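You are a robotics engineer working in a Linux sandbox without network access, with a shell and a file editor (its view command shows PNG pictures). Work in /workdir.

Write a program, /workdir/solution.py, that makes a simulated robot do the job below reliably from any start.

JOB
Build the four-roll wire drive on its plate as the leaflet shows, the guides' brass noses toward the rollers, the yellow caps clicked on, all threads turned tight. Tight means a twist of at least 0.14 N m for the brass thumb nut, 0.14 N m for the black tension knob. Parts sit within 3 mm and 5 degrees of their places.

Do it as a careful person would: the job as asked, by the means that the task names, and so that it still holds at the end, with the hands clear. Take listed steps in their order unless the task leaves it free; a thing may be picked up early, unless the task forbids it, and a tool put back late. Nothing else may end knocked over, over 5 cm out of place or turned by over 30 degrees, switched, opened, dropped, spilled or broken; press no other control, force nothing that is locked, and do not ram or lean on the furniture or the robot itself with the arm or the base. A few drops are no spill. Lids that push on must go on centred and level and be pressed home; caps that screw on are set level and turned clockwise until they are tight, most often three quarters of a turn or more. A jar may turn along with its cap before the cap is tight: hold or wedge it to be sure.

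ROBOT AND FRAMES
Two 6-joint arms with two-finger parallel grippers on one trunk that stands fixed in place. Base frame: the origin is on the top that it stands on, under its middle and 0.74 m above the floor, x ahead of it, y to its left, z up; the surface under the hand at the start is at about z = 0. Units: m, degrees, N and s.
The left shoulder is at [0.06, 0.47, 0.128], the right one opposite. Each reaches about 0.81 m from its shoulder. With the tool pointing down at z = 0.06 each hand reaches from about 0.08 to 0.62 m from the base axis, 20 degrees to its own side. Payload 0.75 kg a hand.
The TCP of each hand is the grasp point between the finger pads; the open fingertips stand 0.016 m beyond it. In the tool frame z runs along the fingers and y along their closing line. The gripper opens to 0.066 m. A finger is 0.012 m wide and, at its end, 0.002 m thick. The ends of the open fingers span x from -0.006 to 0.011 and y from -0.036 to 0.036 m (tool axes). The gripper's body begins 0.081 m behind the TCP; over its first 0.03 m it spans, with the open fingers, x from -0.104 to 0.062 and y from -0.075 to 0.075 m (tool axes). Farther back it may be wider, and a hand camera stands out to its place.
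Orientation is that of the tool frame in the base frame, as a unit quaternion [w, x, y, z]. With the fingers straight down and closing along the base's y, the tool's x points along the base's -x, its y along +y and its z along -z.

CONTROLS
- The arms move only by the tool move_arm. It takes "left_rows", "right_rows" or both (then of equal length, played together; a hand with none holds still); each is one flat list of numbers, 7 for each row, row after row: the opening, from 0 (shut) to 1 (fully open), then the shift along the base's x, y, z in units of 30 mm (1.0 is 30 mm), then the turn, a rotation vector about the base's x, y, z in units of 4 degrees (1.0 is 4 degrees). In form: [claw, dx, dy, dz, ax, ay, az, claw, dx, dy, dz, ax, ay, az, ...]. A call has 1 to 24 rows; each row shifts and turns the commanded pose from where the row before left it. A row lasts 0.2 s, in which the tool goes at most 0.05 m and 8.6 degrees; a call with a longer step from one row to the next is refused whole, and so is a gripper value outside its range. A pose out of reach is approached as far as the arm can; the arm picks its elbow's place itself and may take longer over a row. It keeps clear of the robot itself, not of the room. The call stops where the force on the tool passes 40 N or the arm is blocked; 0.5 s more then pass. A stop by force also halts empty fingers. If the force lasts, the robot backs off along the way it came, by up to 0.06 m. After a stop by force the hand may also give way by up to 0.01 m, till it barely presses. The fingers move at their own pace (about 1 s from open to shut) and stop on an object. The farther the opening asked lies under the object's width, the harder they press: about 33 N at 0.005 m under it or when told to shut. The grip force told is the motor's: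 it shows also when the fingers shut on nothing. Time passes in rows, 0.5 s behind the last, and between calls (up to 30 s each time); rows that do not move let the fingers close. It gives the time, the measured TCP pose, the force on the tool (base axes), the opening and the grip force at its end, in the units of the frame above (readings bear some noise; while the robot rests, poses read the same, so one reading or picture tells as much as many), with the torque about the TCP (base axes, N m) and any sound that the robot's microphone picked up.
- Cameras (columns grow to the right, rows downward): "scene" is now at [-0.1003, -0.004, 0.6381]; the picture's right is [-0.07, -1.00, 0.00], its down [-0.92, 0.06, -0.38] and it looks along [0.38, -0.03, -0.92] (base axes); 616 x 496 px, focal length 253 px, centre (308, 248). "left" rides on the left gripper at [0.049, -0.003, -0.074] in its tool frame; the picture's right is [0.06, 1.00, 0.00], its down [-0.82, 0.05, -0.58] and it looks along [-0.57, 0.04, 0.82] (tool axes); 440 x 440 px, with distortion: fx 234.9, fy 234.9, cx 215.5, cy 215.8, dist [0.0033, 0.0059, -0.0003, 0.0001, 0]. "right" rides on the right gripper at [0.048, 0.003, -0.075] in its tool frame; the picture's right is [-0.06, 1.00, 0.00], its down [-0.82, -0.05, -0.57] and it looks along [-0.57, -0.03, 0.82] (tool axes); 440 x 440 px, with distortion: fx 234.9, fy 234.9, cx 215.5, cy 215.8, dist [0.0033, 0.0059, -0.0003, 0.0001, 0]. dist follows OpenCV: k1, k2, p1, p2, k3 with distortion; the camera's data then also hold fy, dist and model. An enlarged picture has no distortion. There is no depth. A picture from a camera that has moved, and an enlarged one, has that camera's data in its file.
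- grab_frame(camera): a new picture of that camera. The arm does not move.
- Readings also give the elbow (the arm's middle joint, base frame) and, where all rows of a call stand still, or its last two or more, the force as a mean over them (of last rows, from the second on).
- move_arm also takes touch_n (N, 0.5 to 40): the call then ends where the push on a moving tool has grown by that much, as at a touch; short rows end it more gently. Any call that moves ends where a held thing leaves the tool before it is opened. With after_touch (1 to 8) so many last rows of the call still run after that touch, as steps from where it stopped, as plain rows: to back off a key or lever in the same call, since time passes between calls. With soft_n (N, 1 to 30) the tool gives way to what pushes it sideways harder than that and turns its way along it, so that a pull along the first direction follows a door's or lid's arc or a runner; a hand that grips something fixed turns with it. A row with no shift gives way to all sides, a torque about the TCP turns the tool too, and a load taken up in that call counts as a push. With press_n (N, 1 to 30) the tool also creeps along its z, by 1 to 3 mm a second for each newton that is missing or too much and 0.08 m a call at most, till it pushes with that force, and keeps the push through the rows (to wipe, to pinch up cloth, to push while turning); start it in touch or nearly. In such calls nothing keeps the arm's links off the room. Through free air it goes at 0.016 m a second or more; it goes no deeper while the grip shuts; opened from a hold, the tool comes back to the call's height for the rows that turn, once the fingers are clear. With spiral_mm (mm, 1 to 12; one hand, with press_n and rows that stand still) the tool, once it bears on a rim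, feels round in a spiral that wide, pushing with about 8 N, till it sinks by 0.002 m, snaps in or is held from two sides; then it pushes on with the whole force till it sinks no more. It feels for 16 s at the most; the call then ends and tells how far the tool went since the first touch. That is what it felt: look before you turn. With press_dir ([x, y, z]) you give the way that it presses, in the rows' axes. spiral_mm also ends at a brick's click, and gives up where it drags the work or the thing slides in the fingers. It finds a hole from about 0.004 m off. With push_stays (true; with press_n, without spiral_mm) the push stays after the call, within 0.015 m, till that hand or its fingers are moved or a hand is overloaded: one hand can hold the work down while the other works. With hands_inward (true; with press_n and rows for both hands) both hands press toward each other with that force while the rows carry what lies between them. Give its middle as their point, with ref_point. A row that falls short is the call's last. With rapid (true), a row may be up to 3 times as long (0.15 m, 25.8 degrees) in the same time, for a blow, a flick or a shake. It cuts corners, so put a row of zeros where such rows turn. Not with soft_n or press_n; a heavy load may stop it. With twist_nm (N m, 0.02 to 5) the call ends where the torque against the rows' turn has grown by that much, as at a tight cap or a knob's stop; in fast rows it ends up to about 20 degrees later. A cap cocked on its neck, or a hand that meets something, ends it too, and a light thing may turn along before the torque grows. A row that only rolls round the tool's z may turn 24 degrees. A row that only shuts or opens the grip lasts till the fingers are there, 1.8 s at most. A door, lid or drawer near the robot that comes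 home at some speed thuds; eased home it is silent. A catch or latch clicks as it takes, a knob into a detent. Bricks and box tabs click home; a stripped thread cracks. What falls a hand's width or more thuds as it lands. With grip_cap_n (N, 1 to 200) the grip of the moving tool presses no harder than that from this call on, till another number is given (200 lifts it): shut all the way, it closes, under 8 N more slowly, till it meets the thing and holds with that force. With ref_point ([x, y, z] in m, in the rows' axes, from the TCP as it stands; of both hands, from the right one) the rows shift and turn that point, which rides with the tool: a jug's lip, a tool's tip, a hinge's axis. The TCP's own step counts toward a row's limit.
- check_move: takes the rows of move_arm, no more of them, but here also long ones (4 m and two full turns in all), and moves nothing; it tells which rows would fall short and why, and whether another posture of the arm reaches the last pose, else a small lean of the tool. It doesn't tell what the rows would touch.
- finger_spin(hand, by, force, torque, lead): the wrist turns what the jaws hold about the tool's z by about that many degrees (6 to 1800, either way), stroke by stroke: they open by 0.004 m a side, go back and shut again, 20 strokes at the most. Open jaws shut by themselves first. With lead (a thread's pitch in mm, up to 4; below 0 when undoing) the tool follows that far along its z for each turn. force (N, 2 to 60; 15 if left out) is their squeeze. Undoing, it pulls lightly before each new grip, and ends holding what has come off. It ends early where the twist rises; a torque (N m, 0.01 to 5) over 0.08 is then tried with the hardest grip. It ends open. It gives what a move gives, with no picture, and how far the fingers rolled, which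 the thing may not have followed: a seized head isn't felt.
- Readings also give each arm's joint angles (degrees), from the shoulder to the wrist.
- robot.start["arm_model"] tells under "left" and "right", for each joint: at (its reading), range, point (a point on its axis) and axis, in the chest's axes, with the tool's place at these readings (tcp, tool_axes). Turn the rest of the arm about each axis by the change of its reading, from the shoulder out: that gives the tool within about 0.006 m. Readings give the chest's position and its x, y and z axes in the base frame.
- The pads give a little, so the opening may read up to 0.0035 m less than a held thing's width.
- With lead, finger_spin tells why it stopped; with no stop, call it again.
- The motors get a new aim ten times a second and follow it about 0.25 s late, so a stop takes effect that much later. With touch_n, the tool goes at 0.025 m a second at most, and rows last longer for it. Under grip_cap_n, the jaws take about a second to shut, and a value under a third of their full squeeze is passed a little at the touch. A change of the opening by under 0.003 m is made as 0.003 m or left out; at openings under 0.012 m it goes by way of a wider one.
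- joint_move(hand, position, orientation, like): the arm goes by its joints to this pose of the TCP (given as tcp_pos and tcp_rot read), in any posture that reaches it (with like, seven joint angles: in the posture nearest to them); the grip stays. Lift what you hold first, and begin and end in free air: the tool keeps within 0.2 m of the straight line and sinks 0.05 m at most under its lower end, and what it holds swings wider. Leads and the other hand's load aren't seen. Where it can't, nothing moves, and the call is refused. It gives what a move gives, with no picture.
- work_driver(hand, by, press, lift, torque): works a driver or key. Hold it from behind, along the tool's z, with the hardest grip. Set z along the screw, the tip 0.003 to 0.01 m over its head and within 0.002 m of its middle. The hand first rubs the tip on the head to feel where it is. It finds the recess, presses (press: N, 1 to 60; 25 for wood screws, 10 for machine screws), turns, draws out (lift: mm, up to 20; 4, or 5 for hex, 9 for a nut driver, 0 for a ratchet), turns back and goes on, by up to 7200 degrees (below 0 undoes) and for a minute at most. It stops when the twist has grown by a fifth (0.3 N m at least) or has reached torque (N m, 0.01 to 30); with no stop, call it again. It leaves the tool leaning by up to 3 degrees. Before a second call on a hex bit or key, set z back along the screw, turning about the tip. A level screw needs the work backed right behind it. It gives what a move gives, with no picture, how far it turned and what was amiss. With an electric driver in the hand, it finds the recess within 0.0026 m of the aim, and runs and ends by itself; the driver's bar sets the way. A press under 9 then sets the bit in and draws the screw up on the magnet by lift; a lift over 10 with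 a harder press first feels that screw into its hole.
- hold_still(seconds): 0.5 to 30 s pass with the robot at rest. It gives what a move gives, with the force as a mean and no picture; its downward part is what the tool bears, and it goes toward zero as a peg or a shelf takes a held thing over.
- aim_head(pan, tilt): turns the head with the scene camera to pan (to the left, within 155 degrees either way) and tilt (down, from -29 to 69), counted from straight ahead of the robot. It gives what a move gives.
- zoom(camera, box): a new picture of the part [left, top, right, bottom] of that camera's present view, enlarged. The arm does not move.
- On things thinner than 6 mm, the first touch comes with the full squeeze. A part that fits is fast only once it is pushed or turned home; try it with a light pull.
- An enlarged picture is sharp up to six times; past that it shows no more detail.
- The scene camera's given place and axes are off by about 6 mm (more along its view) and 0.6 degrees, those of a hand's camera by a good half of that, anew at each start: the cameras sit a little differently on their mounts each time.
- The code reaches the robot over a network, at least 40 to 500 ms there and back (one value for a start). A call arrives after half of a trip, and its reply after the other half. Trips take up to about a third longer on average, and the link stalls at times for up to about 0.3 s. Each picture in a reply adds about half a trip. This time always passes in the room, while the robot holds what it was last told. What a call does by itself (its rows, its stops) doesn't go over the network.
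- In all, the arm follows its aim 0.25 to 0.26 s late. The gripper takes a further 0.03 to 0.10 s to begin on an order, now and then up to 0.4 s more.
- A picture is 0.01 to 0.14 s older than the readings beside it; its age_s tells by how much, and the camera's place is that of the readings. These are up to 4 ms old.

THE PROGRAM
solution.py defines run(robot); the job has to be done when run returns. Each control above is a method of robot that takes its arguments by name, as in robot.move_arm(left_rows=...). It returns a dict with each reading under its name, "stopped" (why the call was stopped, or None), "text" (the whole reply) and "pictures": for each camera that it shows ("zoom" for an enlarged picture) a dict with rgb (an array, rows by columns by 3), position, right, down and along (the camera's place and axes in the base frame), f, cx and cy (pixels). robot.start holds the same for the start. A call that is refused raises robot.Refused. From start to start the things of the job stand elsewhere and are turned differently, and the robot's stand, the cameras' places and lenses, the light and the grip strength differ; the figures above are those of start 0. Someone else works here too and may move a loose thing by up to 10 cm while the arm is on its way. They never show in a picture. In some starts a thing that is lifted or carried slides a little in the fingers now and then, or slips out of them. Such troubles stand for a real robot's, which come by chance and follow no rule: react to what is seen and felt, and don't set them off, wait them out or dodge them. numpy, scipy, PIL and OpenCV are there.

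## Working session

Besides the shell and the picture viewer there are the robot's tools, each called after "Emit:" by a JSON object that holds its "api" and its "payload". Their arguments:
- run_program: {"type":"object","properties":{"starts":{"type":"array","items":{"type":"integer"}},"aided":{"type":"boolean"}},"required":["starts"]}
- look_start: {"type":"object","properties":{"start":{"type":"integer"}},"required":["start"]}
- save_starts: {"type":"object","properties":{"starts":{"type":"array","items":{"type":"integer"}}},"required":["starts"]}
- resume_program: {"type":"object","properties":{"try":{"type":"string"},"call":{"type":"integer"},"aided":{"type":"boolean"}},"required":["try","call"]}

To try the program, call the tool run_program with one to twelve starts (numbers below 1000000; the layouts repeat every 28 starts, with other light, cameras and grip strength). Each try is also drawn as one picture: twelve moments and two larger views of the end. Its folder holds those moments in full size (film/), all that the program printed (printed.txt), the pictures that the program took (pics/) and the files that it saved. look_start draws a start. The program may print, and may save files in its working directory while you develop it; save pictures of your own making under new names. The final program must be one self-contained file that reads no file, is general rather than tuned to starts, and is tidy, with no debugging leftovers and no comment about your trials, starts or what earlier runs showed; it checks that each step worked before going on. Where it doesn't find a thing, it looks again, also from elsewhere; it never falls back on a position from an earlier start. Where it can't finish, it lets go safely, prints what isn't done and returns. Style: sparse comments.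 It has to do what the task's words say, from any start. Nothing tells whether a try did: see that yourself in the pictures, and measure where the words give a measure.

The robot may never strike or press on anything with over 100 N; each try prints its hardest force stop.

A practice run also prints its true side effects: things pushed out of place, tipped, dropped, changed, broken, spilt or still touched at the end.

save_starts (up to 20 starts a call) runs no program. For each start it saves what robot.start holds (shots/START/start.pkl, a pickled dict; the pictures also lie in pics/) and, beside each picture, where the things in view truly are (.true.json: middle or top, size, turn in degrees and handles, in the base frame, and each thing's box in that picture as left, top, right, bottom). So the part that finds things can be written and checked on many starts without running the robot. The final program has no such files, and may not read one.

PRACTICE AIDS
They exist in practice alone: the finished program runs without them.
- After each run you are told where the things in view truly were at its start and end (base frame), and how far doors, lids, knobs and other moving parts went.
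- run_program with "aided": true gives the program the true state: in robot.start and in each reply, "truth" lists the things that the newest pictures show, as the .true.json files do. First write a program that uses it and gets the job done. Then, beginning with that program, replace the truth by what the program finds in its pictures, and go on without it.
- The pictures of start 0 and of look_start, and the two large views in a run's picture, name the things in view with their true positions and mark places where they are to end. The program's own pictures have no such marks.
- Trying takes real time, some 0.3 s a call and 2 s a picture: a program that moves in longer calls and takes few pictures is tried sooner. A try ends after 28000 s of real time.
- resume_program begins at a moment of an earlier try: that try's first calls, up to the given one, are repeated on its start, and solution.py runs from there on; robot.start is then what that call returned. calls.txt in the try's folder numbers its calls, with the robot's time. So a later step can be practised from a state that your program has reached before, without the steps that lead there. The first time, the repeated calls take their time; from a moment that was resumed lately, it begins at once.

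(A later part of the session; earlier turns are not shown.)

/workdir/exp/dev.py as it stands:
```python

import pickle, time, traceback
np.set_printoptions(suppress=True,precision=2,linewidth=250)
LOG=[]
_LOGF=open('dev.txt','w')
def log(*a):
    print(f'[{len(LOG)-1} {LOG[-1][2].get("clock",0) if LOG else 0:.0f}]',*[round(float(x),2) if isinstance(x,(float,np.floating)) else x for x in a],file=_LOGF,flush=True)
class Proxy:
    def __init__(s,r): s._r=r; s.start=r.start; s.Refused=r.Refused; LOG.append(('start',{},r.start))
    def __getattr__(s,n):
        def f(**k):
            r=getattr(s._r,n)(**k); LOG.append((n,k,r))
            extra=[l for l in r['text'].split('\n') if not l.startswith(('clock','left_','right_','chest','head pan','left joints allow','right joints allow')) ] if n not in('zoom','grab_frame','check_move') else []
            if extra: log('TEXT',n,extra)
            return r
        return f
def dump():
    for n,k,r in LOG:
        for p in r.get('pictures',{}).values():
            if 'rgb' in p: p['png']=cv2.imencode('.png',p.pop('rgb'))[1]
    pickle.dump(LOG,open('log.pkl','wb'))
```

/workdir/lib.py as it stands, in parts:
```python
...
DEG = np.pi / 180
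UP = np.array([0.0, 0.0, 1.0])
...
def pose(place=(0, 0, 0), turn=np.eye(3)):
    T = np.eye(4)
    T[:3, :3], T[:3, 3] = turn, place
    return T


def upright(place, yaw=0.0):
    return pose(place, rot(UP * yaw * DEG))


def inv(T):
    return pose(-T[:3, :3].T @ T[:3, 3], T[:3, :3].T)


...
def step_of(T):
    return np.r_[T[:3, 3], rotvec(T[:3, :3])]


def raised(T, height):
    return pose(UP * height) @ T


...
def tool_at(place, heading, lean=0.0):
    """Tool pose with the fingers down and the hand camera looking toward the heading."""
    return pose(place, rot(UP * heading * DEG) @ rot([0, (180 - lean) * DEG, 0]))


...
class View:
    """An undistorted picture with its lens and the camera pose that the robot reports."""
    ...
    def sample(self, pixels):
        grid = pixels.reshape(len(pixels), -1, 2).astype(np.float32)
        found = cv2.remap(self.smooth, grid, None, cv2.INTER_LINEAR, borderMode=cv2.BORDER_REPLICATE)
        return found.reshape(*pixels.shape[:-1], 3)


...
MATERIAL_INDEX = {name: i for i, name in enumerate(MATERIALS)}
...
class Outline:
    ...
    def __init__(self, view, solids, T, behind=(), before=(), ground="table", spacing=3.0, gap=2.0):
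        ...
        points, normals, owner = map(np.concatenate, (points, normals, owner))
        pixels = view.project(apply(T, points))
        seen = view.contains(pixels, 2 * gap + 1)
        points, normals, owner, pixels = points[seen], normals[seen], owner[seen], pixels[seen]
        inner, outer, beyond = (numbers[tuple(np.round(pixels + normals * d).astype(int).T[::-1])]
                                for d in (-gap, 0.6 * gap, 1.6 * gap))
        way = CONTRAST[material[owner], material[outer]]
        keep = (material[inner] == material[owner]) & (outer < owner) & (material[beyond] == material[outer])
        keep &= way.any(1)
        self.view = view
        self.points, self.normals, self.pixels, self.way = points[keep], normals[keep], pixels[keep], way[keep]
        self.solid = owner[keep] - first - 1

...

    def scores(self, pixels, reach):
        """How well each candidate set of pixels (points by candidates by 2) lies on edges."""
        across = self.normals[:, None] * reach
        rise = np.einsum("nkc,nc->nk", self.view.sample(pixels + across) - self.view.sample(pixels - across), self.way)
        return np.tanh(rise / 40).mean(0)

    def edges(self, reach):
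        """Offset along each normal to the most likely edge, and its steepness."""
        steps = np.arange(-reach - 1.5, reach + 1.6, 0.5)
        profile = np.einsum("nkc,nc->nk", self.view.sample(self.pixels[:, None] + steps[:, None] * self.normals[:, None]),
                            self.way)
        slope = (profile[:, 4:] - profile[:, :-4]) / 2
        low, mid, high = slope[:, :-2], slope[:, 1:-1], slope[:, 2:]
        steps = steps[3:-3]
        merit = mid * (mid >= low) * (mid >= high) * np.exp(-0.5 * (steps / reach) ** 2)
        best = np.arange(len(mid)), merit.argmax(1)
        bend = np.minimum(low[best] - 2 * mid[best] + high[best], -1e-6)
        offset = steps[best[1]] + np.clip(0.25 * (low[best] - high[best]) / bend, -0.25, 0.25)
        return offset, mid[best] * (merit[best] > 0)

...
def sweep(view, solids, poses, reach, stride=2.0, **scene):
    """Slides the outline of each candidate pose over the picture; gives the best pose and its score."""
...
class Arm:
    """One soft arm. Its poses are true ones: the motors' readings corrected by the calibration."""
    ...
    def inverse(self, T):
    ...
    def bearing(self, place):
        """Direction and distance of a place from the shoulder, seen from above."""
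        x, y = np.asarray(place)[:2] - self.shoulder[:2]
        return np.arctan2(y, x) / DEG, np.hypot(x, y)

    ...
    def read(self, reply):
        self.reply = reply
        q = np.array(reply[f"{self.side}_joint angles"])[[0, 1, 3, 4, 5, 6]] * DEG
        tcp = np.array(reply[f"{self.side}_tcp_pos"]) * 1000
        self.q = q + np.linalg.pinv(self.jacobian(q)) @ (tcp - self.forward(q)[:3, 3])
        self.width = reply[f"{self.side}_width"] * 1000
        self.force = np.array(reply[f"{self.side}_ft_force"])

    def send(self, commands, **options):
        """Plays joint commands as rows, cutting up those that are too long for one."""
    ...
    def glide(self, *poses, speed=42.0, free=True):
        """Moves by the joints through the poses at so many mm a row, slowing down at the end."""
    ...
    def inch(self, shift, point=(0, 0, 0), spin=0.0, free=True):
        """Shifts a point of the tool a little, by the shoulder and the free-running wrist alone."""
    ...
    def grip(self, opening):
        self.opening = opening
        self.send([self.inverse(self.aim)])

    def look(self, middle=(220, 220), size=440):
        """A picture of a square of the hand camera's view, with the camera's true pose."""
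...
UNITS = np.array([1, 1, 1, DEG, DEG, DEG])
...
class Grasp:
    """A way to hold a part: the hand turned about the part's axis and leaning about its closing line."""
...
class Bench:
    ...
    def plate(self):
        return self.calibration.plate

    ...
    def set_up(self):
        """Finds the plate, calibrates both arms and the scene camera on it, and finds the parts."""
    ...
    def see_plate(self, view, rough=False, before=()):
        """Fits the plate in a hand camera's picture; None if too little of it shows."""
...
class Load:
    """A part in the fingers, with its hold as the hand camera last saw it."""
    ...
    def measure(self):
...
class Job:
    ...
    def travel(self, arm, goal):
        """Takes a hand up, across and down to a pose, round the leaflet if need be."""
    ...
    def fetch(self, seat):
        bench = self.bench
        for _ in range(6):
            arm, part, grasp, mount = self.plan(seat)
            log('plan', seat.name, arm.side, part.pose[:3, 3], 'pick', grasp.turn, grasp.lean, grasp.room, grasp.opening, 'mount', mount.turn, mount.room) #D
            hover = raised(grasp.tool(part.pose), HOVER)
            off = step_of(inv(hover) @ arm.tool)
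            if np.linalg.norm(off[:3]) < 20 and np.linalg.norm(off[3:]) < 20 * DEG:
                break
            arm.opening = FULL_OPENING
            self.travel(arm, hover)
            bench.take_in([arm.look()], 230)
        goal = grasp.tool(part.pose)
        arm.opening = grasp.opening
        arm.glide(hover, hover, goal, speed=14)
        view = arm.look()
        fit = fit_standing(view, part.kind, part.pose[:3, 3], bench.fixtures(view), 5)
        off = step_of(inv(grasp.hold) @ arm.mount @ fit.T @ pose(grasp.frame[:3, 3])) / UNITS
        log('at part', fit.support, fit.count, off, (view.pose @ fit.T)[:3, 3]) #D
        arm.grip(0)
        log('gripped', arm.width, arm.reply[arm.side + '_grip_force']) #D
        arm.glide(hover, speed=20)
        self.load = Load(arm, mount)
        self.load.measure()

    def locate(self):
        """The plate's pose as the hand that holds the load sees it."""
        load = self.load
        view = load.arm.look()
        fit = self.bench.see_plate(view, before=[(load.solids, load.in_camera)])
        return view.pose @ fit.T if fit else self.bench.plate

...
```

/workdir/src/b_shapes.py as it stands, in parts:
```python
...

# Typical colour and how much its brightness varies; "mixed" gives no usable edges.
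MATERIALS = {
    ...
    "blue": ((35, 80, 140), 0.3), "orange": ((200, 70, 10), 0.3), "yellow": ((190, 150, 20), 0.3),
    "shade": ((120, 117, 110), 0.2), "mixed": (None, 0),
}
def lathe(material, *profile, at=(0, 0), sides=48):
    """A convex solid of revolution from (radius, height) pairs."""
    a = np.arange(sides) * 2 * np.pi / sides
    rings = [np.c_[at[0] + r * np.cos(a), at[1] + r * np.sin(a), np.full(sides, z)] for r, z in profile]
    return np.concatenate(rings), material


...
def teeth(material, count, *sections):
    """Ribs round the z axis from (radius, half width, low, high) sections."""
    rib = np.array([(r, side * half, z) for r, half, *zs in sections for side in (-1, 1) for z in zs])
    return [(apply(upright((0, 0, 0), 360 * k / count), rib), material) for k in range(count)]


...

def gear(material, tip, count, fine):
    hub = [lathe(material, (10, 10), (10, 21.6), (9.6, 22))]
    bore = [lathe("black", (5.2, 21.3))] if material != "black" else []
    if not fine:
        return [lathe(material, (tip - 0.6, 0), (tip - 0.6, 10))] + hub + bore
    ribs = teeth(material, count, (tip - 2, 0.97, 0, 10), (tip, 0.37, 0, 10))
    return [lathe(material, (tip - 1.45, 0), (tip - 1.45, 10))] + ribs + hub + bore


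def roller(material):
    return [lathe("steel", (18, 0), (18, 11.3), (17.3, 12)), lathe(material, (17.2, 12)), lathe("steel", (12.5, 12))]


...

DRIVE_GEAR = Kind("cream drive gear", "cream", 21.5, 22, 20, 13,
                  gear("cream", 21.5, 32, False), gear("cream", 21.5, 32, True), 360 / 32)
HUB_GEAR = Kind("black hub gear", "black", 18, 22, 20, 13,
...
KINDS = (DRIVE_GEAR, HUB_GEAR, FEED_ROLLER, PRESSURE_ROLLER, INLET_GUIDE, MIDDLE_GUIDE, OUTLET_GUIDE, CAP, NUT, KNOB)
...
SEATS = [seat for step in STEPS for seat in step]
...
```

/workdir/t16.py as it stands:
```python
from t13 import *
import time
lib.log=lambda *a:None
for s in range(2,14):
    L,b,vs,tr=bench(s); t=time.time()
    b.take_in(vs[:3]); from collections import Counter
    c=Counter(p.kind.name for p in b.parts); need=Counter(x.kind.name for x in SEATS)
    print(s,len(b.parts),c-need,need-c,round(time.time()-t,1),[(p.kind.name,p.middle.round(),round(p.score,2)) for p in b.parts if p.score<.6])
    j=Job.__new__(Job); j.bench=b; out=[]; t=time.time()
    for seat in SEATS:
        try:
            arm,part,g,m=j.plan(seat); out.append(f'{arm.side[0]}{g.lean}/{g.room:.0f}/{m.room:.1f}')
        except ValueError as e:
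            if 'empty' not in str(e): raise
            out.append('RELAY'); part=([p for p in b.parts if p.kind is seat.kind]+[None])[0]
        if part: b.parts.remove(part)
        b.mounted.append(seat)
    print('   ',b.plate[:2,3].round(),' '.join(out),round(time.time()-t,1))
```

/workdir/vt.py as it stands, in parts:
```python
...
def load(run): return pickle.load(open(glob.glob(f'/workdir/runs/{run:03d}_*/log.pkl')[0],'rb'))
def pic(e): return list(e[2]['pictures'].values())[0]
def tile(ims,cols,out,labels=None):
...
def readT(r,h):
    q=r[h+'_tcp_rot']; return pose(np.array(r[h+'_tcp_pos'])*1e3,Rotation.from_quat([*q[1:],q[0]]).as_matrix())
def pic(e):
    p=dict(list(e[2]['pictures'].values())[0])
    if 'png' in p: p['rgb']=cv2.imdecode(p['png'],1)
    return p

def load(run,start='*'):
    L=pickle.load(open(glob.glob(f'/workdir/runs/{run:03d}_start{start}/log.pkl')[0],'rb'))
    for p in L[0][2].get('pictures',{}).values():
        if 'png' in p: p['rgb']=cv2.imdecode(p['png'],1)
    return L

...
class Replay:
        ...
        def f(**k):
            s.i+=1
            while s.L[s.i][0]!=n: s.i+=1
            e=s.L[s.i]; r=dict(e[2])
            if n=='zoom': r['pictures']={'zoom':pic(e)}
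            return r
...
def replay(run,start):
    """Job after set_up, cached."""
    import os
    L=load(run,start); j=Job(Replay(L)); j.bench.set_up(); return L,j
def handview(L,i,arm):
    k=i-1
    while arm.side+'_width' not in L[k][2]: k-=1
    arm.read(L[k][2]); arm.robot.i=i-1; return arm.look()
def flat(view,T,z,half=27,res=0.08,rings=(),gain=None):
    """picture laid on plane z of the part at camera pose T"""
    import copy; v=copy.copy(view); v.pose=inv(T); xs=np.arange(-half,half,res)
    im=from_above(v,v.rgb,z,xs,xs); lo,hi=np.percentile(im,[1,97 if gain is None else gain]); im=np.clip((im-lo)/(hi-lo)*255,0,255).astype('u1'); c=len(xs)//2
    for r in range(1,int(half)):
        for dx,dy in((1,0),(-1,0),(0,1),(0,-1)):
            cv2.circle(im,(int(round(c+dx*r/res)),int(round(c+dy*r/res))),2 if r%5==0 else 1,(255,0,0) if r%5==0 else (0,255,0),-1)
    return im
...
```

```bash
cd /workdir && grep -E 'OBS|Error' runs/011_start2/dev.txt | cut -c1-200; python -c "
from vt import *
L=load(11,2); X=[]
for i in range(1,len(L)):
    if L[i][0]=='zoom' and L[i][1]['camera']=='right' and 'right_tcp_pos' in L[i-1][2]:
        X.append(step_of(inv(readT(L[i-1][2],'right'))@View(pic(L[i])).reported@inv(Arm(Replay(L),'right').reported_mount))/UNITS)
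X=np.array(X); print(X[:5],X.mean(0),X.std(0)); print(pic(L[-1]).keys())"
```

```text
[28 0] OBS start lag [ 0.    0.64  0.98  0.09 -0.16 -0.16] cmd [ -3.11   0.15 -10.82] q [ 1.48  0.61 -0.37] seen [ 1.68  0.43 -0.87]
[30 0] OBS wait lag [-0.    0.66  0.94  0.08 -0.15 -0.15] cmd [ -3.11   0.15 -10.82] q [ 1.32  0.52 -0.49] seen [ 1.51  0.29 -0.99]
[32 0] OBS step lag [-0.01  0.66  0.92 -0.03 -0.23 -0.16] cmd [ -2.73   0.54 -10.81] q [ 1.29  0.42 -0.59] seen [ 1.44  0.28 -1.03]
[34 0] OBS step lag [-0.01  0.65  0.92 -0.13 -0.34 -0.16] cmd [ -2.35   0.94 -10.8 ] q [ 1.28  0.42 -0.6 ] seen [ 1.42  0.24 -1.07]
[36 0] OBS step lag [-0.03  0.62  0.94 -0.04 -0.08 -0.16] cmd [ -1.97   1.33 -10.8 ] q [ 2.74  1.06 -0.77] seen [ 2.72  1.07 -1.06]
[38 0] OBS step lag [-0.06  0.66  0.89 -0.11 -0.03 -0.04] cmd [ -1.59   1.72 -10.79] q [ 3.07  0.96 -0.75] seen [ 3.13  1.02 -1.11]
[40 0] OBS step lag [-0.05  0.67  0.86 -0.21 -0.13 -0.03] cmd [ -1.2    2.12 -10.79] q [ 2.96  0.99 -0.75] seen [ 3.07  1.01 -1.12]
[42 0] OBS step lag [-0.06  0.67  0.85 -0.3  -0.26  0.07] cmd [ -0.82   2.51 -10.78] q [ 2.81  0.93 -0.78] seen [ 2.91  1.07 -1.09]
[44 0] OBS step lag [-0.05  0.68  0.84 -0.02 -0.42  0.07] cmd [ -0.44   2.91 -10.78] q [ 2.46  2.44 -0.81] seen [ 2.6   2.46 -1.11]
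[46 0] OBS step lag [-0.06  0.69  0.85  0.08 -0.33  0.07] cmd [ -0.82   2.51 -10.78] q [ 2.48  2.44 -0.7 ] seen [ 2.63  2.47 -0.95]
[48 0] OBS step lag [-0.06  0.68  0.88  0.18 -0.25  0.07] cmd [ -1.2    2.12 -10.79] q [ 2.6   2.41 -0.59] seen [ 2.74  2.43 -0.85]
[50 0] OBS step lag [-0.06  0.7   0.85  0.28 -0.05  0.06] cmd [ -1.59   1.72 -10.79] q [ 2.84  2.39 -0.62] seen [ 3.03  2.43 -0.89]
[52 0] OBS step lag [-0.07  0.69  0.85  0.04 -0.09  0.04] cmd [ -1.97   1.33 -10.8 ] q [ 2.28  1.   -0.69] seen [ 2.46  1.08 -0.97]
[54 0] OBS step lag [-0.07  0.7   0.83  0.14  0.    0.05] cmd [ -2.35   0.94 -10.8 ] q [ 2.16  1.03 -0.7 ] seen [ 2.36  1.04 -0.99]
[56 0] OBS step lag [-0.07  0.71  0.82  0.23  0.02  0.05] cmd [ -2.73   0.54 -10.81] q [ 1.78  0.99 -0.68] seen [ 1.98  1.05 -1.  ]
[58 0] OBS step lag [-0.06  0.72  0.79  0.33  0.12  0.06] cmd [ -3.11   0.15 -10.82] q [ 1.67  1.01 -0.69] seen [ 1.91  0.97 -0.98]
[60 0] OBS step lag [-0.07  0.71  0.85  0.11 -0.15  0.08] cmd [ -3.5   -0.25 -10.83] q [ 0.53 -0.28 -0.52] seen [ 0.56 -0.33 -0.92]
[62 0] OBS step lag [-0.08  0.71  0.84  0.21 -0.05  0.07] cmd [ -3.88  -0.64 -10.84] q [ 0.5  -0.38 -0.52] seen [ 0.58 -0.36 -0.88]
[64 0] OBS step lag [-0.07  0.72  0.82  0.3   0.14  0.08] cmd [ -4.26  -1.03 -10.86] q [ 0.76 -0.32 -0.55] seen [ 0.8  -0.44 -0.93]
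[66 0] OBS step lag [-0.08  0.76  0.76  0.12 -0.03  0.06] cmd [ -4.64  -1.42 -10.87] q [-0.53 -1.55 -0.54] seen [-0.34 -1.59 -0.93]
[68 0] OBS (0, 0, 0) lag [ 0.05  0.6  -0.04  0.16  0.1  -0.17] cmd [ -3.39   0.01 -10.61] q [-2.86  1.08 -5.77] seen [-2.98  1.23 -6.07]
[70 0] OBS (0, 0, 0) lag [0.18 0.62 0.01 0.18 0.33 0.01] cmd [ -3.39   0.01 -10.65] q [-1.75  2.27 -5.4 ] seen [-1.83  2.21 -5.69]
[72 0] OBS (0, 0, 0) lag [ 0.21  0.66  0.38  0.18 -0.04  0.11] cmd [ -3.39   0.01 -10.63] q [-1.34  2.52 -3.16] seen [-1.27  2.44 -3.61]
[74 0] OBS (0.5, 0.5, 0) lag [0.11 0.75 0.15 0.21 0.33 0.03] cmd [ -2.89   0.52 -10.62] q [-0.5   2.31 -3.55] seen [-0.37  2.1  -3.7 ]
[76 0] OBS (1, 1, 0) lag [ 0.17  0.85  0.45  0.27  0.02 -0.02] cmd [ -2.39   1.02 -10.59] q [ 0.34  3.54 -1.16] seen [ 0.61  3.57 -1.5 ]
[78 0] OBS (-1, -1, 0) lag [ 0.12  0.39  0.36  0.42  0.21 -0.11] cmd [ -4.38  -0.99 -10.61] q [-1.66  1.69 -5.48] seen [-1.73  1.72 -5.69]
[80 0] OBS (0, 0, 3) lag [ 0.21  0.52  0.53  0.17 -0.18  0.04] cmd [-3.46  0.01 -7.63] q [-1.25  2.46 -0.48] seen [-1.03  2.49 -0.95]
[82 0] OBS (0, 0, 6) lag [0.2  0.48 0.07 0.18 0.15 0.08] cmd [-3.54  0.01 -4.61] q [-2.31  2.35 -0.24] seen [-2.1   2.3  -0.44]
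[84 0] OBS (0, 0, 0) lag [ 0.14  0.69  1.03  0.13 -0.57 -0.05] cmd [ -3.39   0.01 -10.64] q [-0.12  1.79  0.48] seen [-0.08  1.95  0.04]
[[ 0.7  -0.05  0.37  0.01  0.03  0.03]
 [-0.1  -0.42  0.05  0.1   0.06 -0.03]
 [ 0.36 -0.37 -0.15 -0.01  0.04  0.04]
 [ 0.62  0.44 -0.24 -0.12  0.08  0.03]
 [ 0.6   0.07  0.03 -0.01  0.02 -0.06]] [ 0.46 -0.08 -0.02 -0.03  0.02  0.  ] [0.18 0.17 0.15 0.05 0.04 0.04]
dict_keys(['position', 'right', 'down', 'along', 'f', 'cx', 'cy', 'age_s', 'png', 'rgb'])
```

```bash
cd /workdir && python - <<'EOF'
s=open('src/b_shapes.py').read()
old=s[s.index('def gear('):s.index('def roller(')]
s=s.replace(old,'''def plain_gear(material, root):
    bore = [lathe("black", (5.5, 21.5))] if material != "black" else []
    return [lathe(material, (root + 0.9, 0), (root + 0.9, 10)), lathe(material, (10.8, 10), (10.8, 21.8))] + bore


def fine_gear(material, root, count):
    ribs = teeth(material, count, (root - 0.5, 0.97, 0, 10), (root + 1.6, 0.37, 0, 10))
    tops = teeth("face", count, (root - 0.5, 0.97, 10), (root + 1.6, 0.37, 10))
    return [lathe(material, (root, 0), (root, 10)), *ribs, lathe("face", (root, 10)), *tops,
            lathe("side", (10.8, 10), (10.8, 21.7)), lathe("face", (10.7, 22)), lathe("side", (5.7, 22))]


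''')
s=s.replace('''22, 20, 13,
                  gear("cream", 21.5, 32, False), gear("cream", 21.5, 32, True)''','''22, 21.6, 12,
                  plain_gear("cream", 21.5), fine_gear("side", 21.5, 32)''')
s=s.replace('''22, 20, 13,
                gear("black", 18, 26, False), gear("black", 18, 26, True)''','''22, 21.6, 12,
                plain_gear("black", 18), fine_gear("black", 18, 26)''')
s=s.replace('''"mixed": (None, 0),''','''"face": (None, 0), "side": (None, 0), "mixed": (None, 0),''')
s=s.replace('''# Typical colour and how much its brightness varies; "mixed" gives no usable edges.''','''# Typical colour and how much its brightness varies. "face" and "side" give edges of any colour, "mixed" gives none.''')
open('src/b_shapes.py','w').write(s)
s=open('src/c_fit.py').read()
s=s.replace('''        keep &= way.any(1)
''','''        any_colour = np.isin([material[owner], material[outer]], [MATERIAL_INDEX["face"], MATERIAL_INDEX["side"]]).any(0)
        usable = (material[owner] != material[outer]) & (np.maximum(material[owner], material[outer]) < MATERIAL_INDEX["mixed"])
        keep &= way.any(1) | any_colour & usable
''')
s=s.replace('''    def scores(self, pixels, reach):''','''    def rise(self, change):
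        """Changes of colour (points by candidates by 3) as measured along the contrast expected at each point."""
        return np.where(self.way.any(1)[:, None], np.einsum("nkc,nc->nk", change, self.way), np.linalg.norm(change, axis=2))

    def scores(self, pixels, reach):''')
s=s.replace('''        rise = np.einsum("nkc,nc->nk", self.view.sample(pixels + across) - self.view.sample(pixels - across), self.way)
        return np.tanh(rise / 40).mean(0)''','''        return np.tanh(self.rise(self.view.sample(pixels + across) - self.view.sample(pixels - across)) / 40).mean(0)''')
s=s.replace('''        profile = np.einsum("nkc,nc->nk", self.view.sample(self.pixels[:, None] + steps[:, None] * self.normals[:, None]),
                            self.way)
        slope = (profile[:, 4:] - profile[:, :-4]) / 2''','''        profile = self.view.sample(self.pixels[:, None] + steps[:, None] * self.normals[:, None])
        slope = self.rise(profile[:, 4:] - profile[:, :-4]) / 2''')
open('src/c_fit.py','w').write(s)
EOF
./mk.sh
cat > exp/e9.py <<'EOF'
def run(robot):
    robot=Proxy(robot)
    try:
        j=Job(robot); b=j.bench
        b.set_up()
        arm=b.arms[1]; d=arm.bearing(b.plate[:3,3])[0]
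        G=tool_at(b.plate[:3,3]+[0,-40,70],d); j.travel(arm,G)
        c=arm.inverse(arm.aim); arm.look()
        for D in (0.5,0.8,1.3,2.2):
            out=[]
            for s in (1,-1,1,-1,1,-1):
                c[3:5]=arm.q[3:5]+s*D*DEG; arm.send([c]); arm.look(); out.append((arm.q-c)[3:5]/DEG)
            out=np.array(out); log('STEP',D,'roll +',out[::2,0],'-',out[1::2,0],'pitch +',out[::2,1],'-',out[1::2,1])
        for kind in KINDS:
            seat=[s for s in SEATS if s.kind is kind][0]
            j.fetch(seat); load=j.load; arm=load.arm; back=j.goal; load.hold=load.grasp.hold
            j.travel(arm, raised(b.plate @ seat.pose, seat.top - seat.height + 16) @ inv(load.foot))
            for k in range(3):
                if k: arm.inch(-3.3*UP)
                log('DATA',kind.name,arm.side,load.grasp.turn,load.grasp.lean)
                j.locate()
                if k!=1: load.measure(); load.hold=load.grasp.hold
            j.travel(arm,raised(back,20)); arm.glide(back,speed=8); arm.grip(load.grasp.width+8); arm.glide(raised(back,40))
    except Exception: log(traceback.format_exc())
    finally: dump()
EOF
sed -i 's/        goal = grasp.tool(part.pose)$/        goal = self.goal = grasp.tool(part.pose)/' src/g_job.py; ./mk.sh
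cat lib.py exp/dev.py exp/e9.py > solution.py; python t16.py | grep Counter | cut -c1-150
```

```text
2 18 Counter() Counter() 1.3 []
3 18 Counter() Counter() 1.2 []
4 18 Counter() Counter() 1.6 []
5 18 Counter() Counter() 1.9 []
6 18 Counter() Counter() 1.8 []
7 18 Counter() Counter() 1.9 []
8 18 Counter() Counter() 2.1 []
9 18 Counter() Counter() 1.9 []
10 18 Counter() Counter() 1.8 []
11 18 Counter() Counter() 2.0 []
12 18 Counter() Counter() 1.8 []
13 18 Counter() Counter() 1.6 []
```

Emit:
{"api": "run_program", "payload": {"starts": [3,4,10], "aided": true}}

```text
start 3: the program ran to its end; ended at 382 s after 275 calls; force stops 0; side effects: none; picture: runs/012_start3/film.png
truly, at the start (base frame, m): cream drive gear middle [0.226, 0.314, 0.011], turned 77.0 degrees; black hub gear middle [0.16, 0.033, 0.011], turned -80.0 degrees; red feed roller middle [0.065, -0.306, 0.006], turned -117.0 degrees; black hub gear middle [0.394, 0.085, 0.011], turned -167.0 degrees; red feed roller middle [0.167, -0.373, 0.006], turned 144.0 degrees; black hub gear middle [0.327, 0.237, 0.011], turned 73.0 degrees; green pressure roller middle [0.061, -0.204, 0.006], turned 20.0 degrees; black hub gear middle [0.243, 0.504, 0.011], turned -4.0 degrees; green pressure roller middle [0.264, -0.16, 0.006], turned -161.0 degrees; blue inlet guide middle [0.152, 0.189, 0.016], turned 144.0 degrees; white middle guide middle [0.283, 0.345, 0.016], turned -109.0 degrees; orange outlet guide middle [0.171, 0.282, 0.016], turned -72.0 degrees; brass thumb nut middle [0.454, -0.293, 0.015], turned 14.0 degrees; brass thumb nut middle [0.238, -0.273, 0.015], turned -144.0 degrees; yellow axle cap middle [0.45, 0.13, 0.007], turned 43.0 degrees; yellow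 axle cap middle [0.168, -0.126, 0.007], turned -73.0 degrees
truly, at the end (base frame, m): cream drive gear middle [0.225, 0.314, 0.011], turned 77.0 degrees; black hub gear middle [0.16, 0.033, 0.011], turned -80.0 degrees; red feed roller middle [0.065, -0.306, 0.006], turned -117.0 degrees; black hub gear middle [0.394, 0.085, 0.011], turned -167.0 degrees; red feed roller middle [0.167, -0.373, 0.006], turned 144.0 degrees; black hub gear middle [0.327, 0.237, 0.011], turned 74.0 degrees; green pressure roller middle [0.061, -0.204, 0.006], turned 20.0 degrees; green pressure roller middle [0.265, -0.161, 0.006], turned -161.0 degrees; blue inlet guide middle [0.151, 0.188, 0.016], turned 145.0 degrees; white middle guide middle [0.282, 0.345, 0.016], turned -109.0 degrees; brass thumb nut middle [0.456, -0.294, 0.015], turned 11.0 degrees; brass thumb nut middle [0.238, -0.273, 0.015], turned -144.0 degrees; yellow axle cap middle [0.45, 0.129, 0.007], turned 43.0 degrees; yellow axle cap middle [0.168, -0.126, 0.007], turned -73.0 degrees; black tension knob middle [0.086, 0.256, 0.016], turned 161.0 degrees; black tension knob middle [0.298, -0.338, 0.016], turned 106.0 degrees

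start 4: the program ran to its end; ended at 217 s after 145 calls; force stops 0; side effects: none; picture: runs/012_start4/film.png
truly, at the start (base frame, m): cream drive gear middle [0.345, 0.153, 0.011], turned 24.0 degrees; black hub gear middle [0.151, 0.064, 0.011], turned -77.0 degrees; red feed roller middle [0.273, -0.418, 0.006], turned -169.0 degrees; black hub gear middle [0.34, 0.323, 0.011], turned -173.0 degrees; red feed roller middle [0.382, -0.43, 0.006], turned 174.0 degrees; black hub gear middle [0.204, 0.18, 0.011], turned 109.0 degrees; green pressure roller middle [0.29, -0.29, 0.006], turned -179.0 degrees; black hub gear middle [0.12, 0.328, 0.011], turned 20.0 degrees; green pressure roller middle [0.166, -0.011, 0.006], turned 47.0 degrees; blue inlet guide middle [0.502, 0.16, 0.016], turned -113.0 degrees; white middle guide middle [0.285, 0.217, 0.016], turned 150.0 degrees; orange outlet guide middle [0.187, 0.348, 0.016], turned 41.0 degrees; brass thumb nut middle [0.539, -0.233, 0.015], turned 133.0 degrees; brass thumb nut middle [0.325, -0.361, 0.015], turned 21.0 degrees; yellow axle cap middle [0.187, -0.208, 0.007], turned -74.0 degrees; yellow axle cap middle [0.232, -0.257, 0.007], turned -77.0 degrees
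truly, at the end (base frame, m): cream drive gear middle [0.348, 0.213, 0.011], turned 24.0 degrees; black hub gear middle [0.151, 0.063, 0.011], turned -78.0 degrees; red feed roller middle [0.273, -0.418, 0.006], turned -169.0 degrees; black hub gear middle [0.34, 0.323, 0.011], turned -173.0 degrees; red feed roller middle [0.385, -0.429, 0.006], turned 166.0 degrees; black hub gear middle [0.204, 0.18, 0.011], turned 109.0 degrees; green pressure roller middle [0.29, -0.29, 0.006], turned -179.0 degrees; black hub gear middle [0.12, 0.328, 0.011], turned 20.0 degrees; green pressure roller middle [0.161, -0.01, 0.006], turned 49.0 degrees; blue inlet guide middle [0.502, 0.16, 0.016], turned -113.0 degrees; white middle guide middle [0.285, 0.217, 0.016], turned 150.0 degrees; orange outlet guide middle [0.187, 0.348, 0.016], turned 41.0 degrees; brass thumb nut middle [0.539, -0.233, 0.015], turned 133.0 degrees; brass thumb nut middle [0.325, -0.361, 0.015], turned 21.0 degrees; yellow axle cap middle [0.187, -0.208, 0.007], turned -74.0 degrees; yellow axle cap middle [0.232, -0.257, 0.007], turned -77.0 degrees

start 10: the program ran to its end; ended at 416 s after 278 calls; force stops 0; side effects: none; picture: runs/012_start10/film.png
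truly, at the start (base frame, m): cream drive gear middle [0.051, 0.201, 0.011], turned 66.0 degrees; black hub gear middle [0.309, 0.201, 0.011], turned 5.0 degrees; red feed roller middle [0.337, -0.323, 0.006], turned -33.0 degrees; black hub gear middle [0.124, -0.011, 0.011], turned 134.0 degrees; red feed roller middle [0.2, -0.288, 0.006], turned 174.0 degrees; black hub gear middle [0.459, 0.176, 0.011], turned -31.0 degrees; green pressure roller middle [0.227, -0.16, 0.006], turned -100.0 degrees; black hub gear middle [0.405, 0.078, 0.011], turned 43.0 degrees; green pressure roller middle [0.15, -0.148, 0.006], turned -68.0 degrees; blue inlet guide middle [0.103, 0.335, 0.016], turned 20.0 degrees; white middle guide middle [0.401, 0.288, 0.016], turned -47.0 degrees; orange outlet guide middle [0.118, 0.141, 0.016], turned 23.0 degrees; brass thumb nut middle [0.184, -0.345, 0.015], turned 116.0 degrees; brass thumb nut middle [0.264, -0.242, 0.015], turned -36.0 degrees; yellow axle cap middle [0.499, -0.288, 0.007], turned -80.0 degrees; yellow axle cap middle [0.259, -0.297, 0.007], turned 102.0 degrees
truly, at the end (base frame, m): cream drive gear middle [0.052, 0.201, 0.011], turned 66.0 degrees; black hub gear middle [0.309, 0.201, 0.011], turned 5.0 degrees; red feed roller middle [0.337, -0.323, 0.006], turned -33.0 degrees; black hub gear middle [0.124, -0.011, 0.011], turned 134.0 degrees; red feed roller middle [0.2, -0.288, 0.006], turned 174.0 degrees; black hub gear middle [0.459, 0.176, 0.011], turned -31.0 degrees; green pressure roller middle [0.227, -0.16, 0.006], turned -100.0 degrees; black hub gear middle [0.405, 0.078, 0.011], turned 43.0 degrees; green pressure roller middle [0.154, -0.145, 0.006], turned -67.0 degrees; blue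 inlet guide middle [0.103, 0.335, 0.016], turned 20.0 degrees; white middle guide middle [0.402, 0.289, 0.016], turned -47.0 degrees; orange outlet guide middle [0.118, 0.141, 0.016], turned 24.0 degrees; brass thumb nut middle [0.184, -0.345, 0.015], turned 116.0 degrees; brass thumb nut middle [0.262, -0.243, 0.015], turned -35.0 degrees; yellow axle cap middle [0.502, -0.29, 0.007], turned -80.0 degrees; yellow axle cap middle [0.259, -0.297, 0.007], turned 102.0 degrees
```

```bash
cd /workdir; grep -h STEP runs/012_start{3,4,10}/dev.txt | cut -c1-200; grep -E 'plan|TEXT|gripped' runs/012_start4/dev.txt | cut -c1-150 | head -14;  tail -22 runs/012_start4/dev.txt | cut -c1-170; grep -h -E 'gripped' runs/012_start{3,10}/dev.txt | awk '{printf "%s ",$4}'; grep -h TEXT runs/012_start{3,10}/dev.txt
```

```text
[40 0] STEP 0.5 roll + [-0.21 -0.22 -0.22] - [0.34 0.33 0.35] pitch + [ 0.32 -0.1  -0.16] - [0.23 0.35 0.22]
[52 0] STEP 0.8 roll + [-0.03 -0.04 -0.04] - [0.19 0.23 0.21] pitch + [-0.27 -0.49 -0.46] - [0.49 0.44 0.35]
[64 0] STEP 1.3 roll + [-0.36 -0.22 -0.37] - [0.23 0.34 0.2 ] pitch + [-0.3   0.26 -0.14] - [0.49 0.31 0.2 ]
[76 0] STEP 2.2 roll + [-0.07 -0.07 -0.1 ] - [0.12 0.19 0.14] pitch + [0.15 0.36 0.21] - [0.77 0.25 0.35]
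[40 0] STEP 0.5 roll + [-0.1  -0.09 -0.08] - [0.11 0.11 0.11] pitch + [0.2  0.16 0.2 ] - [-0.06 -0.01 -0.01]
[52 0] STEP 0.8 roll + [0.08 0.07 0.04] - [0.43 0.43 0.41] pitch + [0.07 0.18 0.08] - [0.37 0.18 0.32]
[64 0] STEP 1.3 roll + [-0.03  0.01 -0.  ] - [ 0.08 -0.01  0.02] pitch + [-0.22 -0.35 -0.26] - [0.37 0.22 0.36]
[76 0] STEP 2.2 roll + [-0.08 -0.24 -0.4 ] - [0.37 0.16 0.38] pitch + [-0.1  -0.29 -0.16] - [0.25 0.27 0.26]
[40 0] STEP 0.5 roll + [-0.37 -0.37 -0.14] - [ 0.11 -0.04 -0.15] pitch + [-0.19 -0.42  0.16] - [ 0.17  0.46 -0.14]
[52 0] STEP 0.8 roll + [-0.01 -0.35 -0.16] - [0.17 0.17 0.16] pitch + [0.13 0.19 0.23] - [0.72 0.34 0.1 ]
[64 0] STEP 1.3 roll + [-0.26 -0.11 -0.21] - [-0.12  0.12 -0.19] pitch + [-0.07  0.12 -0.01] - [0.41 0.64 0.48]
[76 0] STEP 2.2 roll + [-0.28 -0.24 -0.16] - [ 0.02  0.04 -0.02] pitch + [0.1  0.46 0.46] - [0.58 0.47 0.22]
[76 0] plan cream drive gear (front) left [345.17 150.8    2.11] pick 315 0 12.0 37.6 mount 300 6.0
[79 0] plan cream drive gear (front) left [346.89 212.01  -0.07] pick 315 0 12.0 37.6 mount 300 6.0
[81 0] plan cream drive gear (front) left [346.15 212.41   1.01] pick 315 0 12.0 37.6 mount 300 6.0
[84 109] gripped 20.5 31.8
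[98 131] plan black hub gear (front left) left [152.17  62.8    1.23] pick 285 0 12.0 37.6 mount 315 6.0
[100 0] plan black hub gear (front left) left [152.64  62.36   0.53] pick 285 0 12.0 37.6 mount 315 6.0
[103 142] gripped 21.3 32.1
[117 163] plan red feed roller (front left) right [ 380.66 -430.72    2.04] pick 0 0 12.0 52 mount 45 6.0
[120 0] plan red feed roller (front left) right [ 382.62 -432.93   -0.52] pick 0 0 12.0 52 mount 45 6.0
[123 177] gripped 35.6 32.1
[137 200] plan green pressure roller (rear left) left [167.57 -13.1    0.63] pick 285 0 12.0 52 mount 315 6.0
[141 0] plan green pressure roller (rear left) left [168.12 -12.78   1.17] pick 285 0 12.0 52 mount 315 6.0
[144 215] gripped 35.9 31.9
[145 217] TEXT move_arm ['stopped in row 6 (left hand): the held thing left the tool; the commanded pose is now the measured one']
[141 0] plan green pressure roller (rear left) left [168.12 -12.78   1.17] pick 285 0 12.0 52 mount 315 6.0
[142 214]    follow left 7 q [79. 36. 78. -4. 66.  6.] way [-1.  1.  1.  1. -1.  0.] lag [ 0.2   0.54  0.02 -0.13  0.33  0.05] dq [ 0.12  0.16 -0.3  -0.02  0.03  0.11] er
[143 0] at part 1.0 163 [-1.97 -0.17  0.17  0.03  0.17 75.47] [168.15 -12.55   0.71]
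[144 215] gripped 35.9 31.9
[145 217] TEXT move_arm ['stopped in row 6 (left hand): the held thing left the tool; the commanded pose is now the measured one']
[145 217] Traceback (most recent call last):
  File "solution.py", line 1227, in run
    j.fetch(seat); load=j.load; arm=load.arm; back=j.goal; load.hold=load.grasp.hold
    ~~~~~~~^^^^^^
  File "solution.py", line 1139, in fetch
    arm.glide(hover, speed=20)
    ~~~~~~~~~^^^^^^^^^^^^^^^^^
  File "solution.py", line 541, in glide
    self.follow(path[:-1] + [end - 0.25 * stride, end], free)
    ~~~~~~~~~~~^^^^^^^^^^^^^^^^^^^^^^^^^^^^^^^^^^^^^^^^^^^^^^
  File "solution.py", line 525, in follow
    self.send(commands + 2 * commands[-1:] + [q - (down + up) / 2])
    ~~~~~~~~~^^^^^^^^^^^^^^^^^^^^^^^^^^^^^^^^^^^^^^^^^^^^^^^^^^^^^^
  File "solution.py", line 515, in send
    raise Trouble(f"the {self.side} arm was stopped: {self.reply['stopped']}")
<run_path>.Trouble: the left arm was stopped: stopped in row 6 (left hand): the held thing left the tool; the commanded pose is now the measured one

20.9 21.3 35.7 35.3 12.5 12.5 12.5 25.1 22.4 27.4 20.6 21.0 35.7 34.9 21.4 12.5 12.6 24.6 22.6 27.4 
```

```bash
cd /workdir && cat > t19.py <<'EOF'
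from vt import *
import re
DATA=[]
for s in (3,4,10):
    L,j=replay(12,s); b=j.bench
    for l in open(f'runs/012_start{s}/dev.txt'):
        m=re.match(r'\[(\d+) \d+\] DATA (.*) (left|right) (\d+) (-?\d+)',l)
        if not m: continue
        i=int(m[1])+1; kind=[k for k in KINDS if k.name==m[2]][0]; arm=b.arms[m[3]=='right']; g=Grasp(kind,int(m[4]),int(m[5]))
        v=handview(L,i,arm); ld=Load(arm,g); f=b.see_plate(v,before=[(ld.solids,ld.in_camera)])
        t=[t for t in L[i][2]['truth'] if t['name']==kind.name and t['centre'][2]>.04]
        z=handview(L,i+1,arm) if L[i+1][0]=='zoom' else None
        cam=inv(f.T)
        DATA.append(dict(s=s,i=i,kind=kind.name,turn=g.turn,lean=g.lean,mount=arm.mount,cam=cam,truth=t[0] if t else None,zoom=z,table=handview(L,i-2,arm) if L[i-2][0]=='zoom' and len(DATA)%3==0 else None))
pickle.dump(DATA,open('held.pkl','wb'))
for k in range(0,len(DATA),3):
    print(DATA[k]['s'],DATA[k]['kind'],[(round(d['truth']['centre'][2]*1e3-42-d['cam'][2,3],1),d['truth']['tilt']) for d in DATA[k:k+3] if d['truth']],DATA[k]['truth'] and DATA[k]['truth']['size'])
ims=[d['zoom'].rgb[20:340,60:380] for d in DATA[::3] if d['s']!=4]
tile(ims,5,'a')
EOF
python t19.py | sed 's/np.float64//g'
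```

```text
3 cream drive gear [((-95.7), 0), ((-95.8), 1), ((-96.3), 1)] [0.043, 0.043, 0.022]
3 black hub gear [((-95.4), 0), ((-95.9), 0), ((-96.2), 1)] [0.036, 0.036, 0.022]
3 red feed roller [((-86.3), 0), ((-86.4), 1), ((-86.3), 1)] [0.037, 0.037, 0.012]
3 green pressure roller [((-78.3), 1), ((-79.0), 0), ((-79.2), 0)] [0.037, 0.037, 0.012]
3 blue inlet guide [((-90.2), 0), ((-89.9), 0), ((-90.9), 1)] [0.032, 0.014, 0.032]
3 white middle guide [((-91.0), 0), ((-91.9), 0), ((-92.3), 1)] [0.041, 0.014, 0.032]
3 orange outlet guide [((-86.1), 1), ((-85.7), 0), ((-86.5), 0)] [0.032, 0.014, 0.032]
3 yellow axle cap [((-87.3), 1), ((-87.7), 0), ((-88.3), 1)] [0.026, 0.026, 0.013]
3 brass thumb nut [((-92.4), 0), ((-92.8), 1), ((-92.5), 1)] [0.027, 0.027, 0.029]
3 black tension knob [] None
4 cream drive gear [((-92.6), 1), ((-92.9), 0), ((-92.9), 0)] [0.043, 0.043, 0.022]
4 black hub gear [((-94.5), 0), ((-93.8), 1), ((-94.8), 1)] [0.036, 0.036, 0.022]
4 red feed roller [((-83.2), 1), ((-83.0), 0), ((-83.6), 0)] [0.037, 0.037, 0.012]
10 cream drive gear [((-89.8), 0), ((-89.5), 0), ((-89.5), 1)] [0.043, 0.043, 0.022]
10 black hub gear [((-88.9), 0), ((-88.7), 0), ((-89.5), 1)] [0.036, 0.036, 0.022]
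10 red feed roller [((-91.4), 1), ((-91.5), 2), ((-91.6), 2)] [0.037, 0.037, 0.012]
10 green pressure roller [((-84.0), 1), ((-84.4), 1), ((-86.0), 0)] [0.037, 0.037, 0.012]
10 blue inlet guide [((-101.9), 1), ((-102.4), 1), ((-102.1), 1)] [0.032, 0.014, 0.032]
10 white middle guide [((-85.2), 0), ((-85.8), 0), ((-85.6), 0)] [0.041, 0.014, 0.032]
10 orange outlet guide [((-82.1), 0), ((-82.7), 1), ((-83.1), 1)] [0.032, 0.014, 0.032]
10 yellow axle cap [((-82.9), 1), ((-83.5), 1), ((-84.2), 2)] [0.026, 0.026, 0.013]
10 brass thumb nut [((-93.5), 0), ((-93.8), 1), ((-94.5), 2)] [0.027, 0.027, 0.029]
10 black tension knob [] None
```

View /workdir/v/a.png

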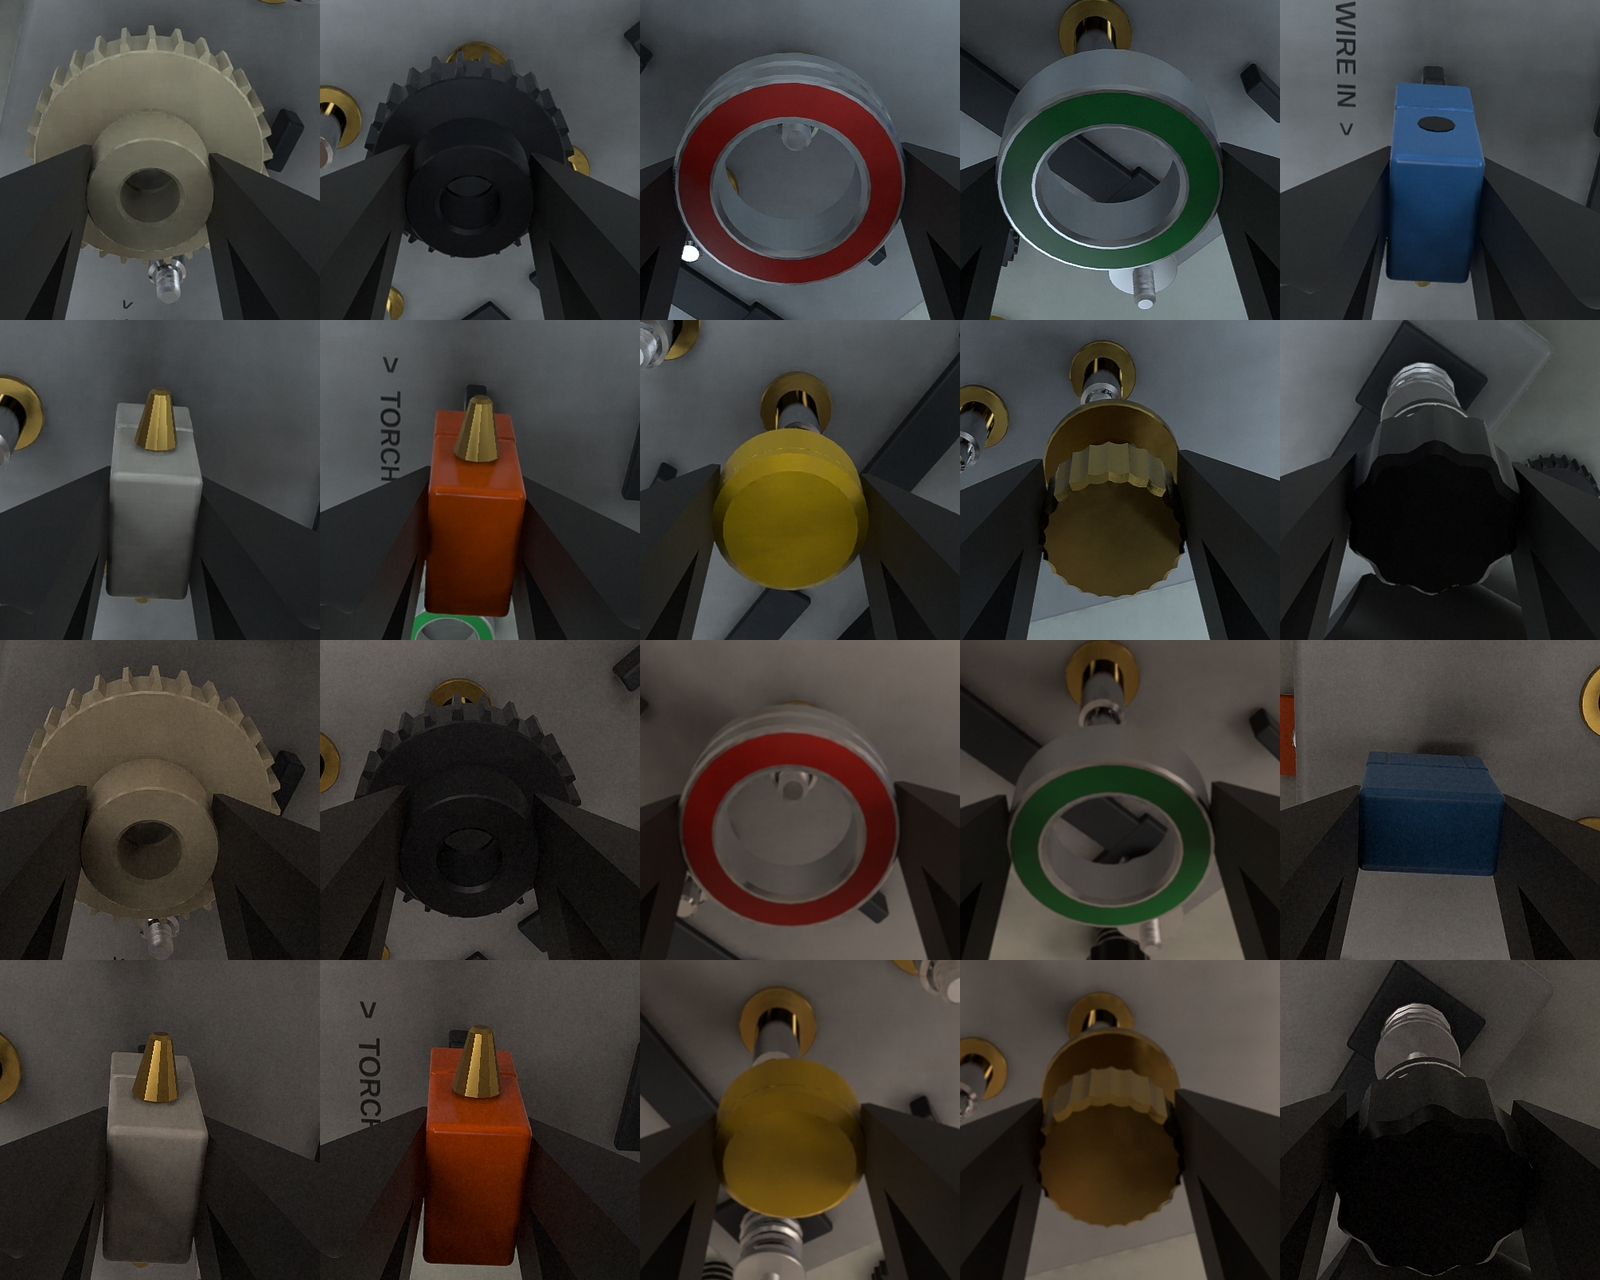

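```bash
cd /workdir && cat > t20.py <<'EOF'
from vt import *
DATA=pickle.load(open('held.pkl','rb'))
def entries(name):
    for k in range(0,len(DATA),3):
        G=DATA[k:k+3]
        if name in G[0]['kind']:
            kind=[k for k in KINDS if k.name==G[0]['kind']][0]
            dz=np.mean([d['truth']['centre'][2]*1e3-42-d['cam'][2,3]+0.33*n for n,d in enumerate(G)])-kind.height/2 if G[0]['truth'] else None
            yield kind,G,dz
def start_pose(kind,d,dz,solids):
    g=Grasp(kind,d['turn'],d['lean']); T=inv(d['mount'])@g.hold@inv(g.frame); v=d['zoom']
    ph=np.linspace(-.5,.5,7)[1:]*kind.period if kind.period and not kind.is_guide else [0]
    for _ in range(2):
        if dz is not None:
            z=(d['cam']@T)[2,3]-d['cam'][2,3]; T=pose(T[:3,3]*dz/z,T[:3,:3])
        T,_=sweep(v,solids,[T@upright((0,0,0),p) for p in ph],30,2,**({'before':v.fingers} if 'gear' in kind.name else {'behind':v.fingers}))
    return T
if __name__=='__main__':
    ims=[]
    for n,zs in(('cap',(13,0)),('nut',(29,18,2.5)),('knob',(32,16)),('orange',(32,)),('red',(12,))):
        kind,G,dz=next(entries(n)); d=G[0]; T=start_pose(kind,d,dz,kind.fine)
        for z in zs: ims.append(flat(d['table'] or d['zoom'],T,z,half=21,res=0.085,gain=60 if n=='knob' else 97))
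    tile(ims,3,'a')
EOF
python t20.py
```

```text
(no output)
```

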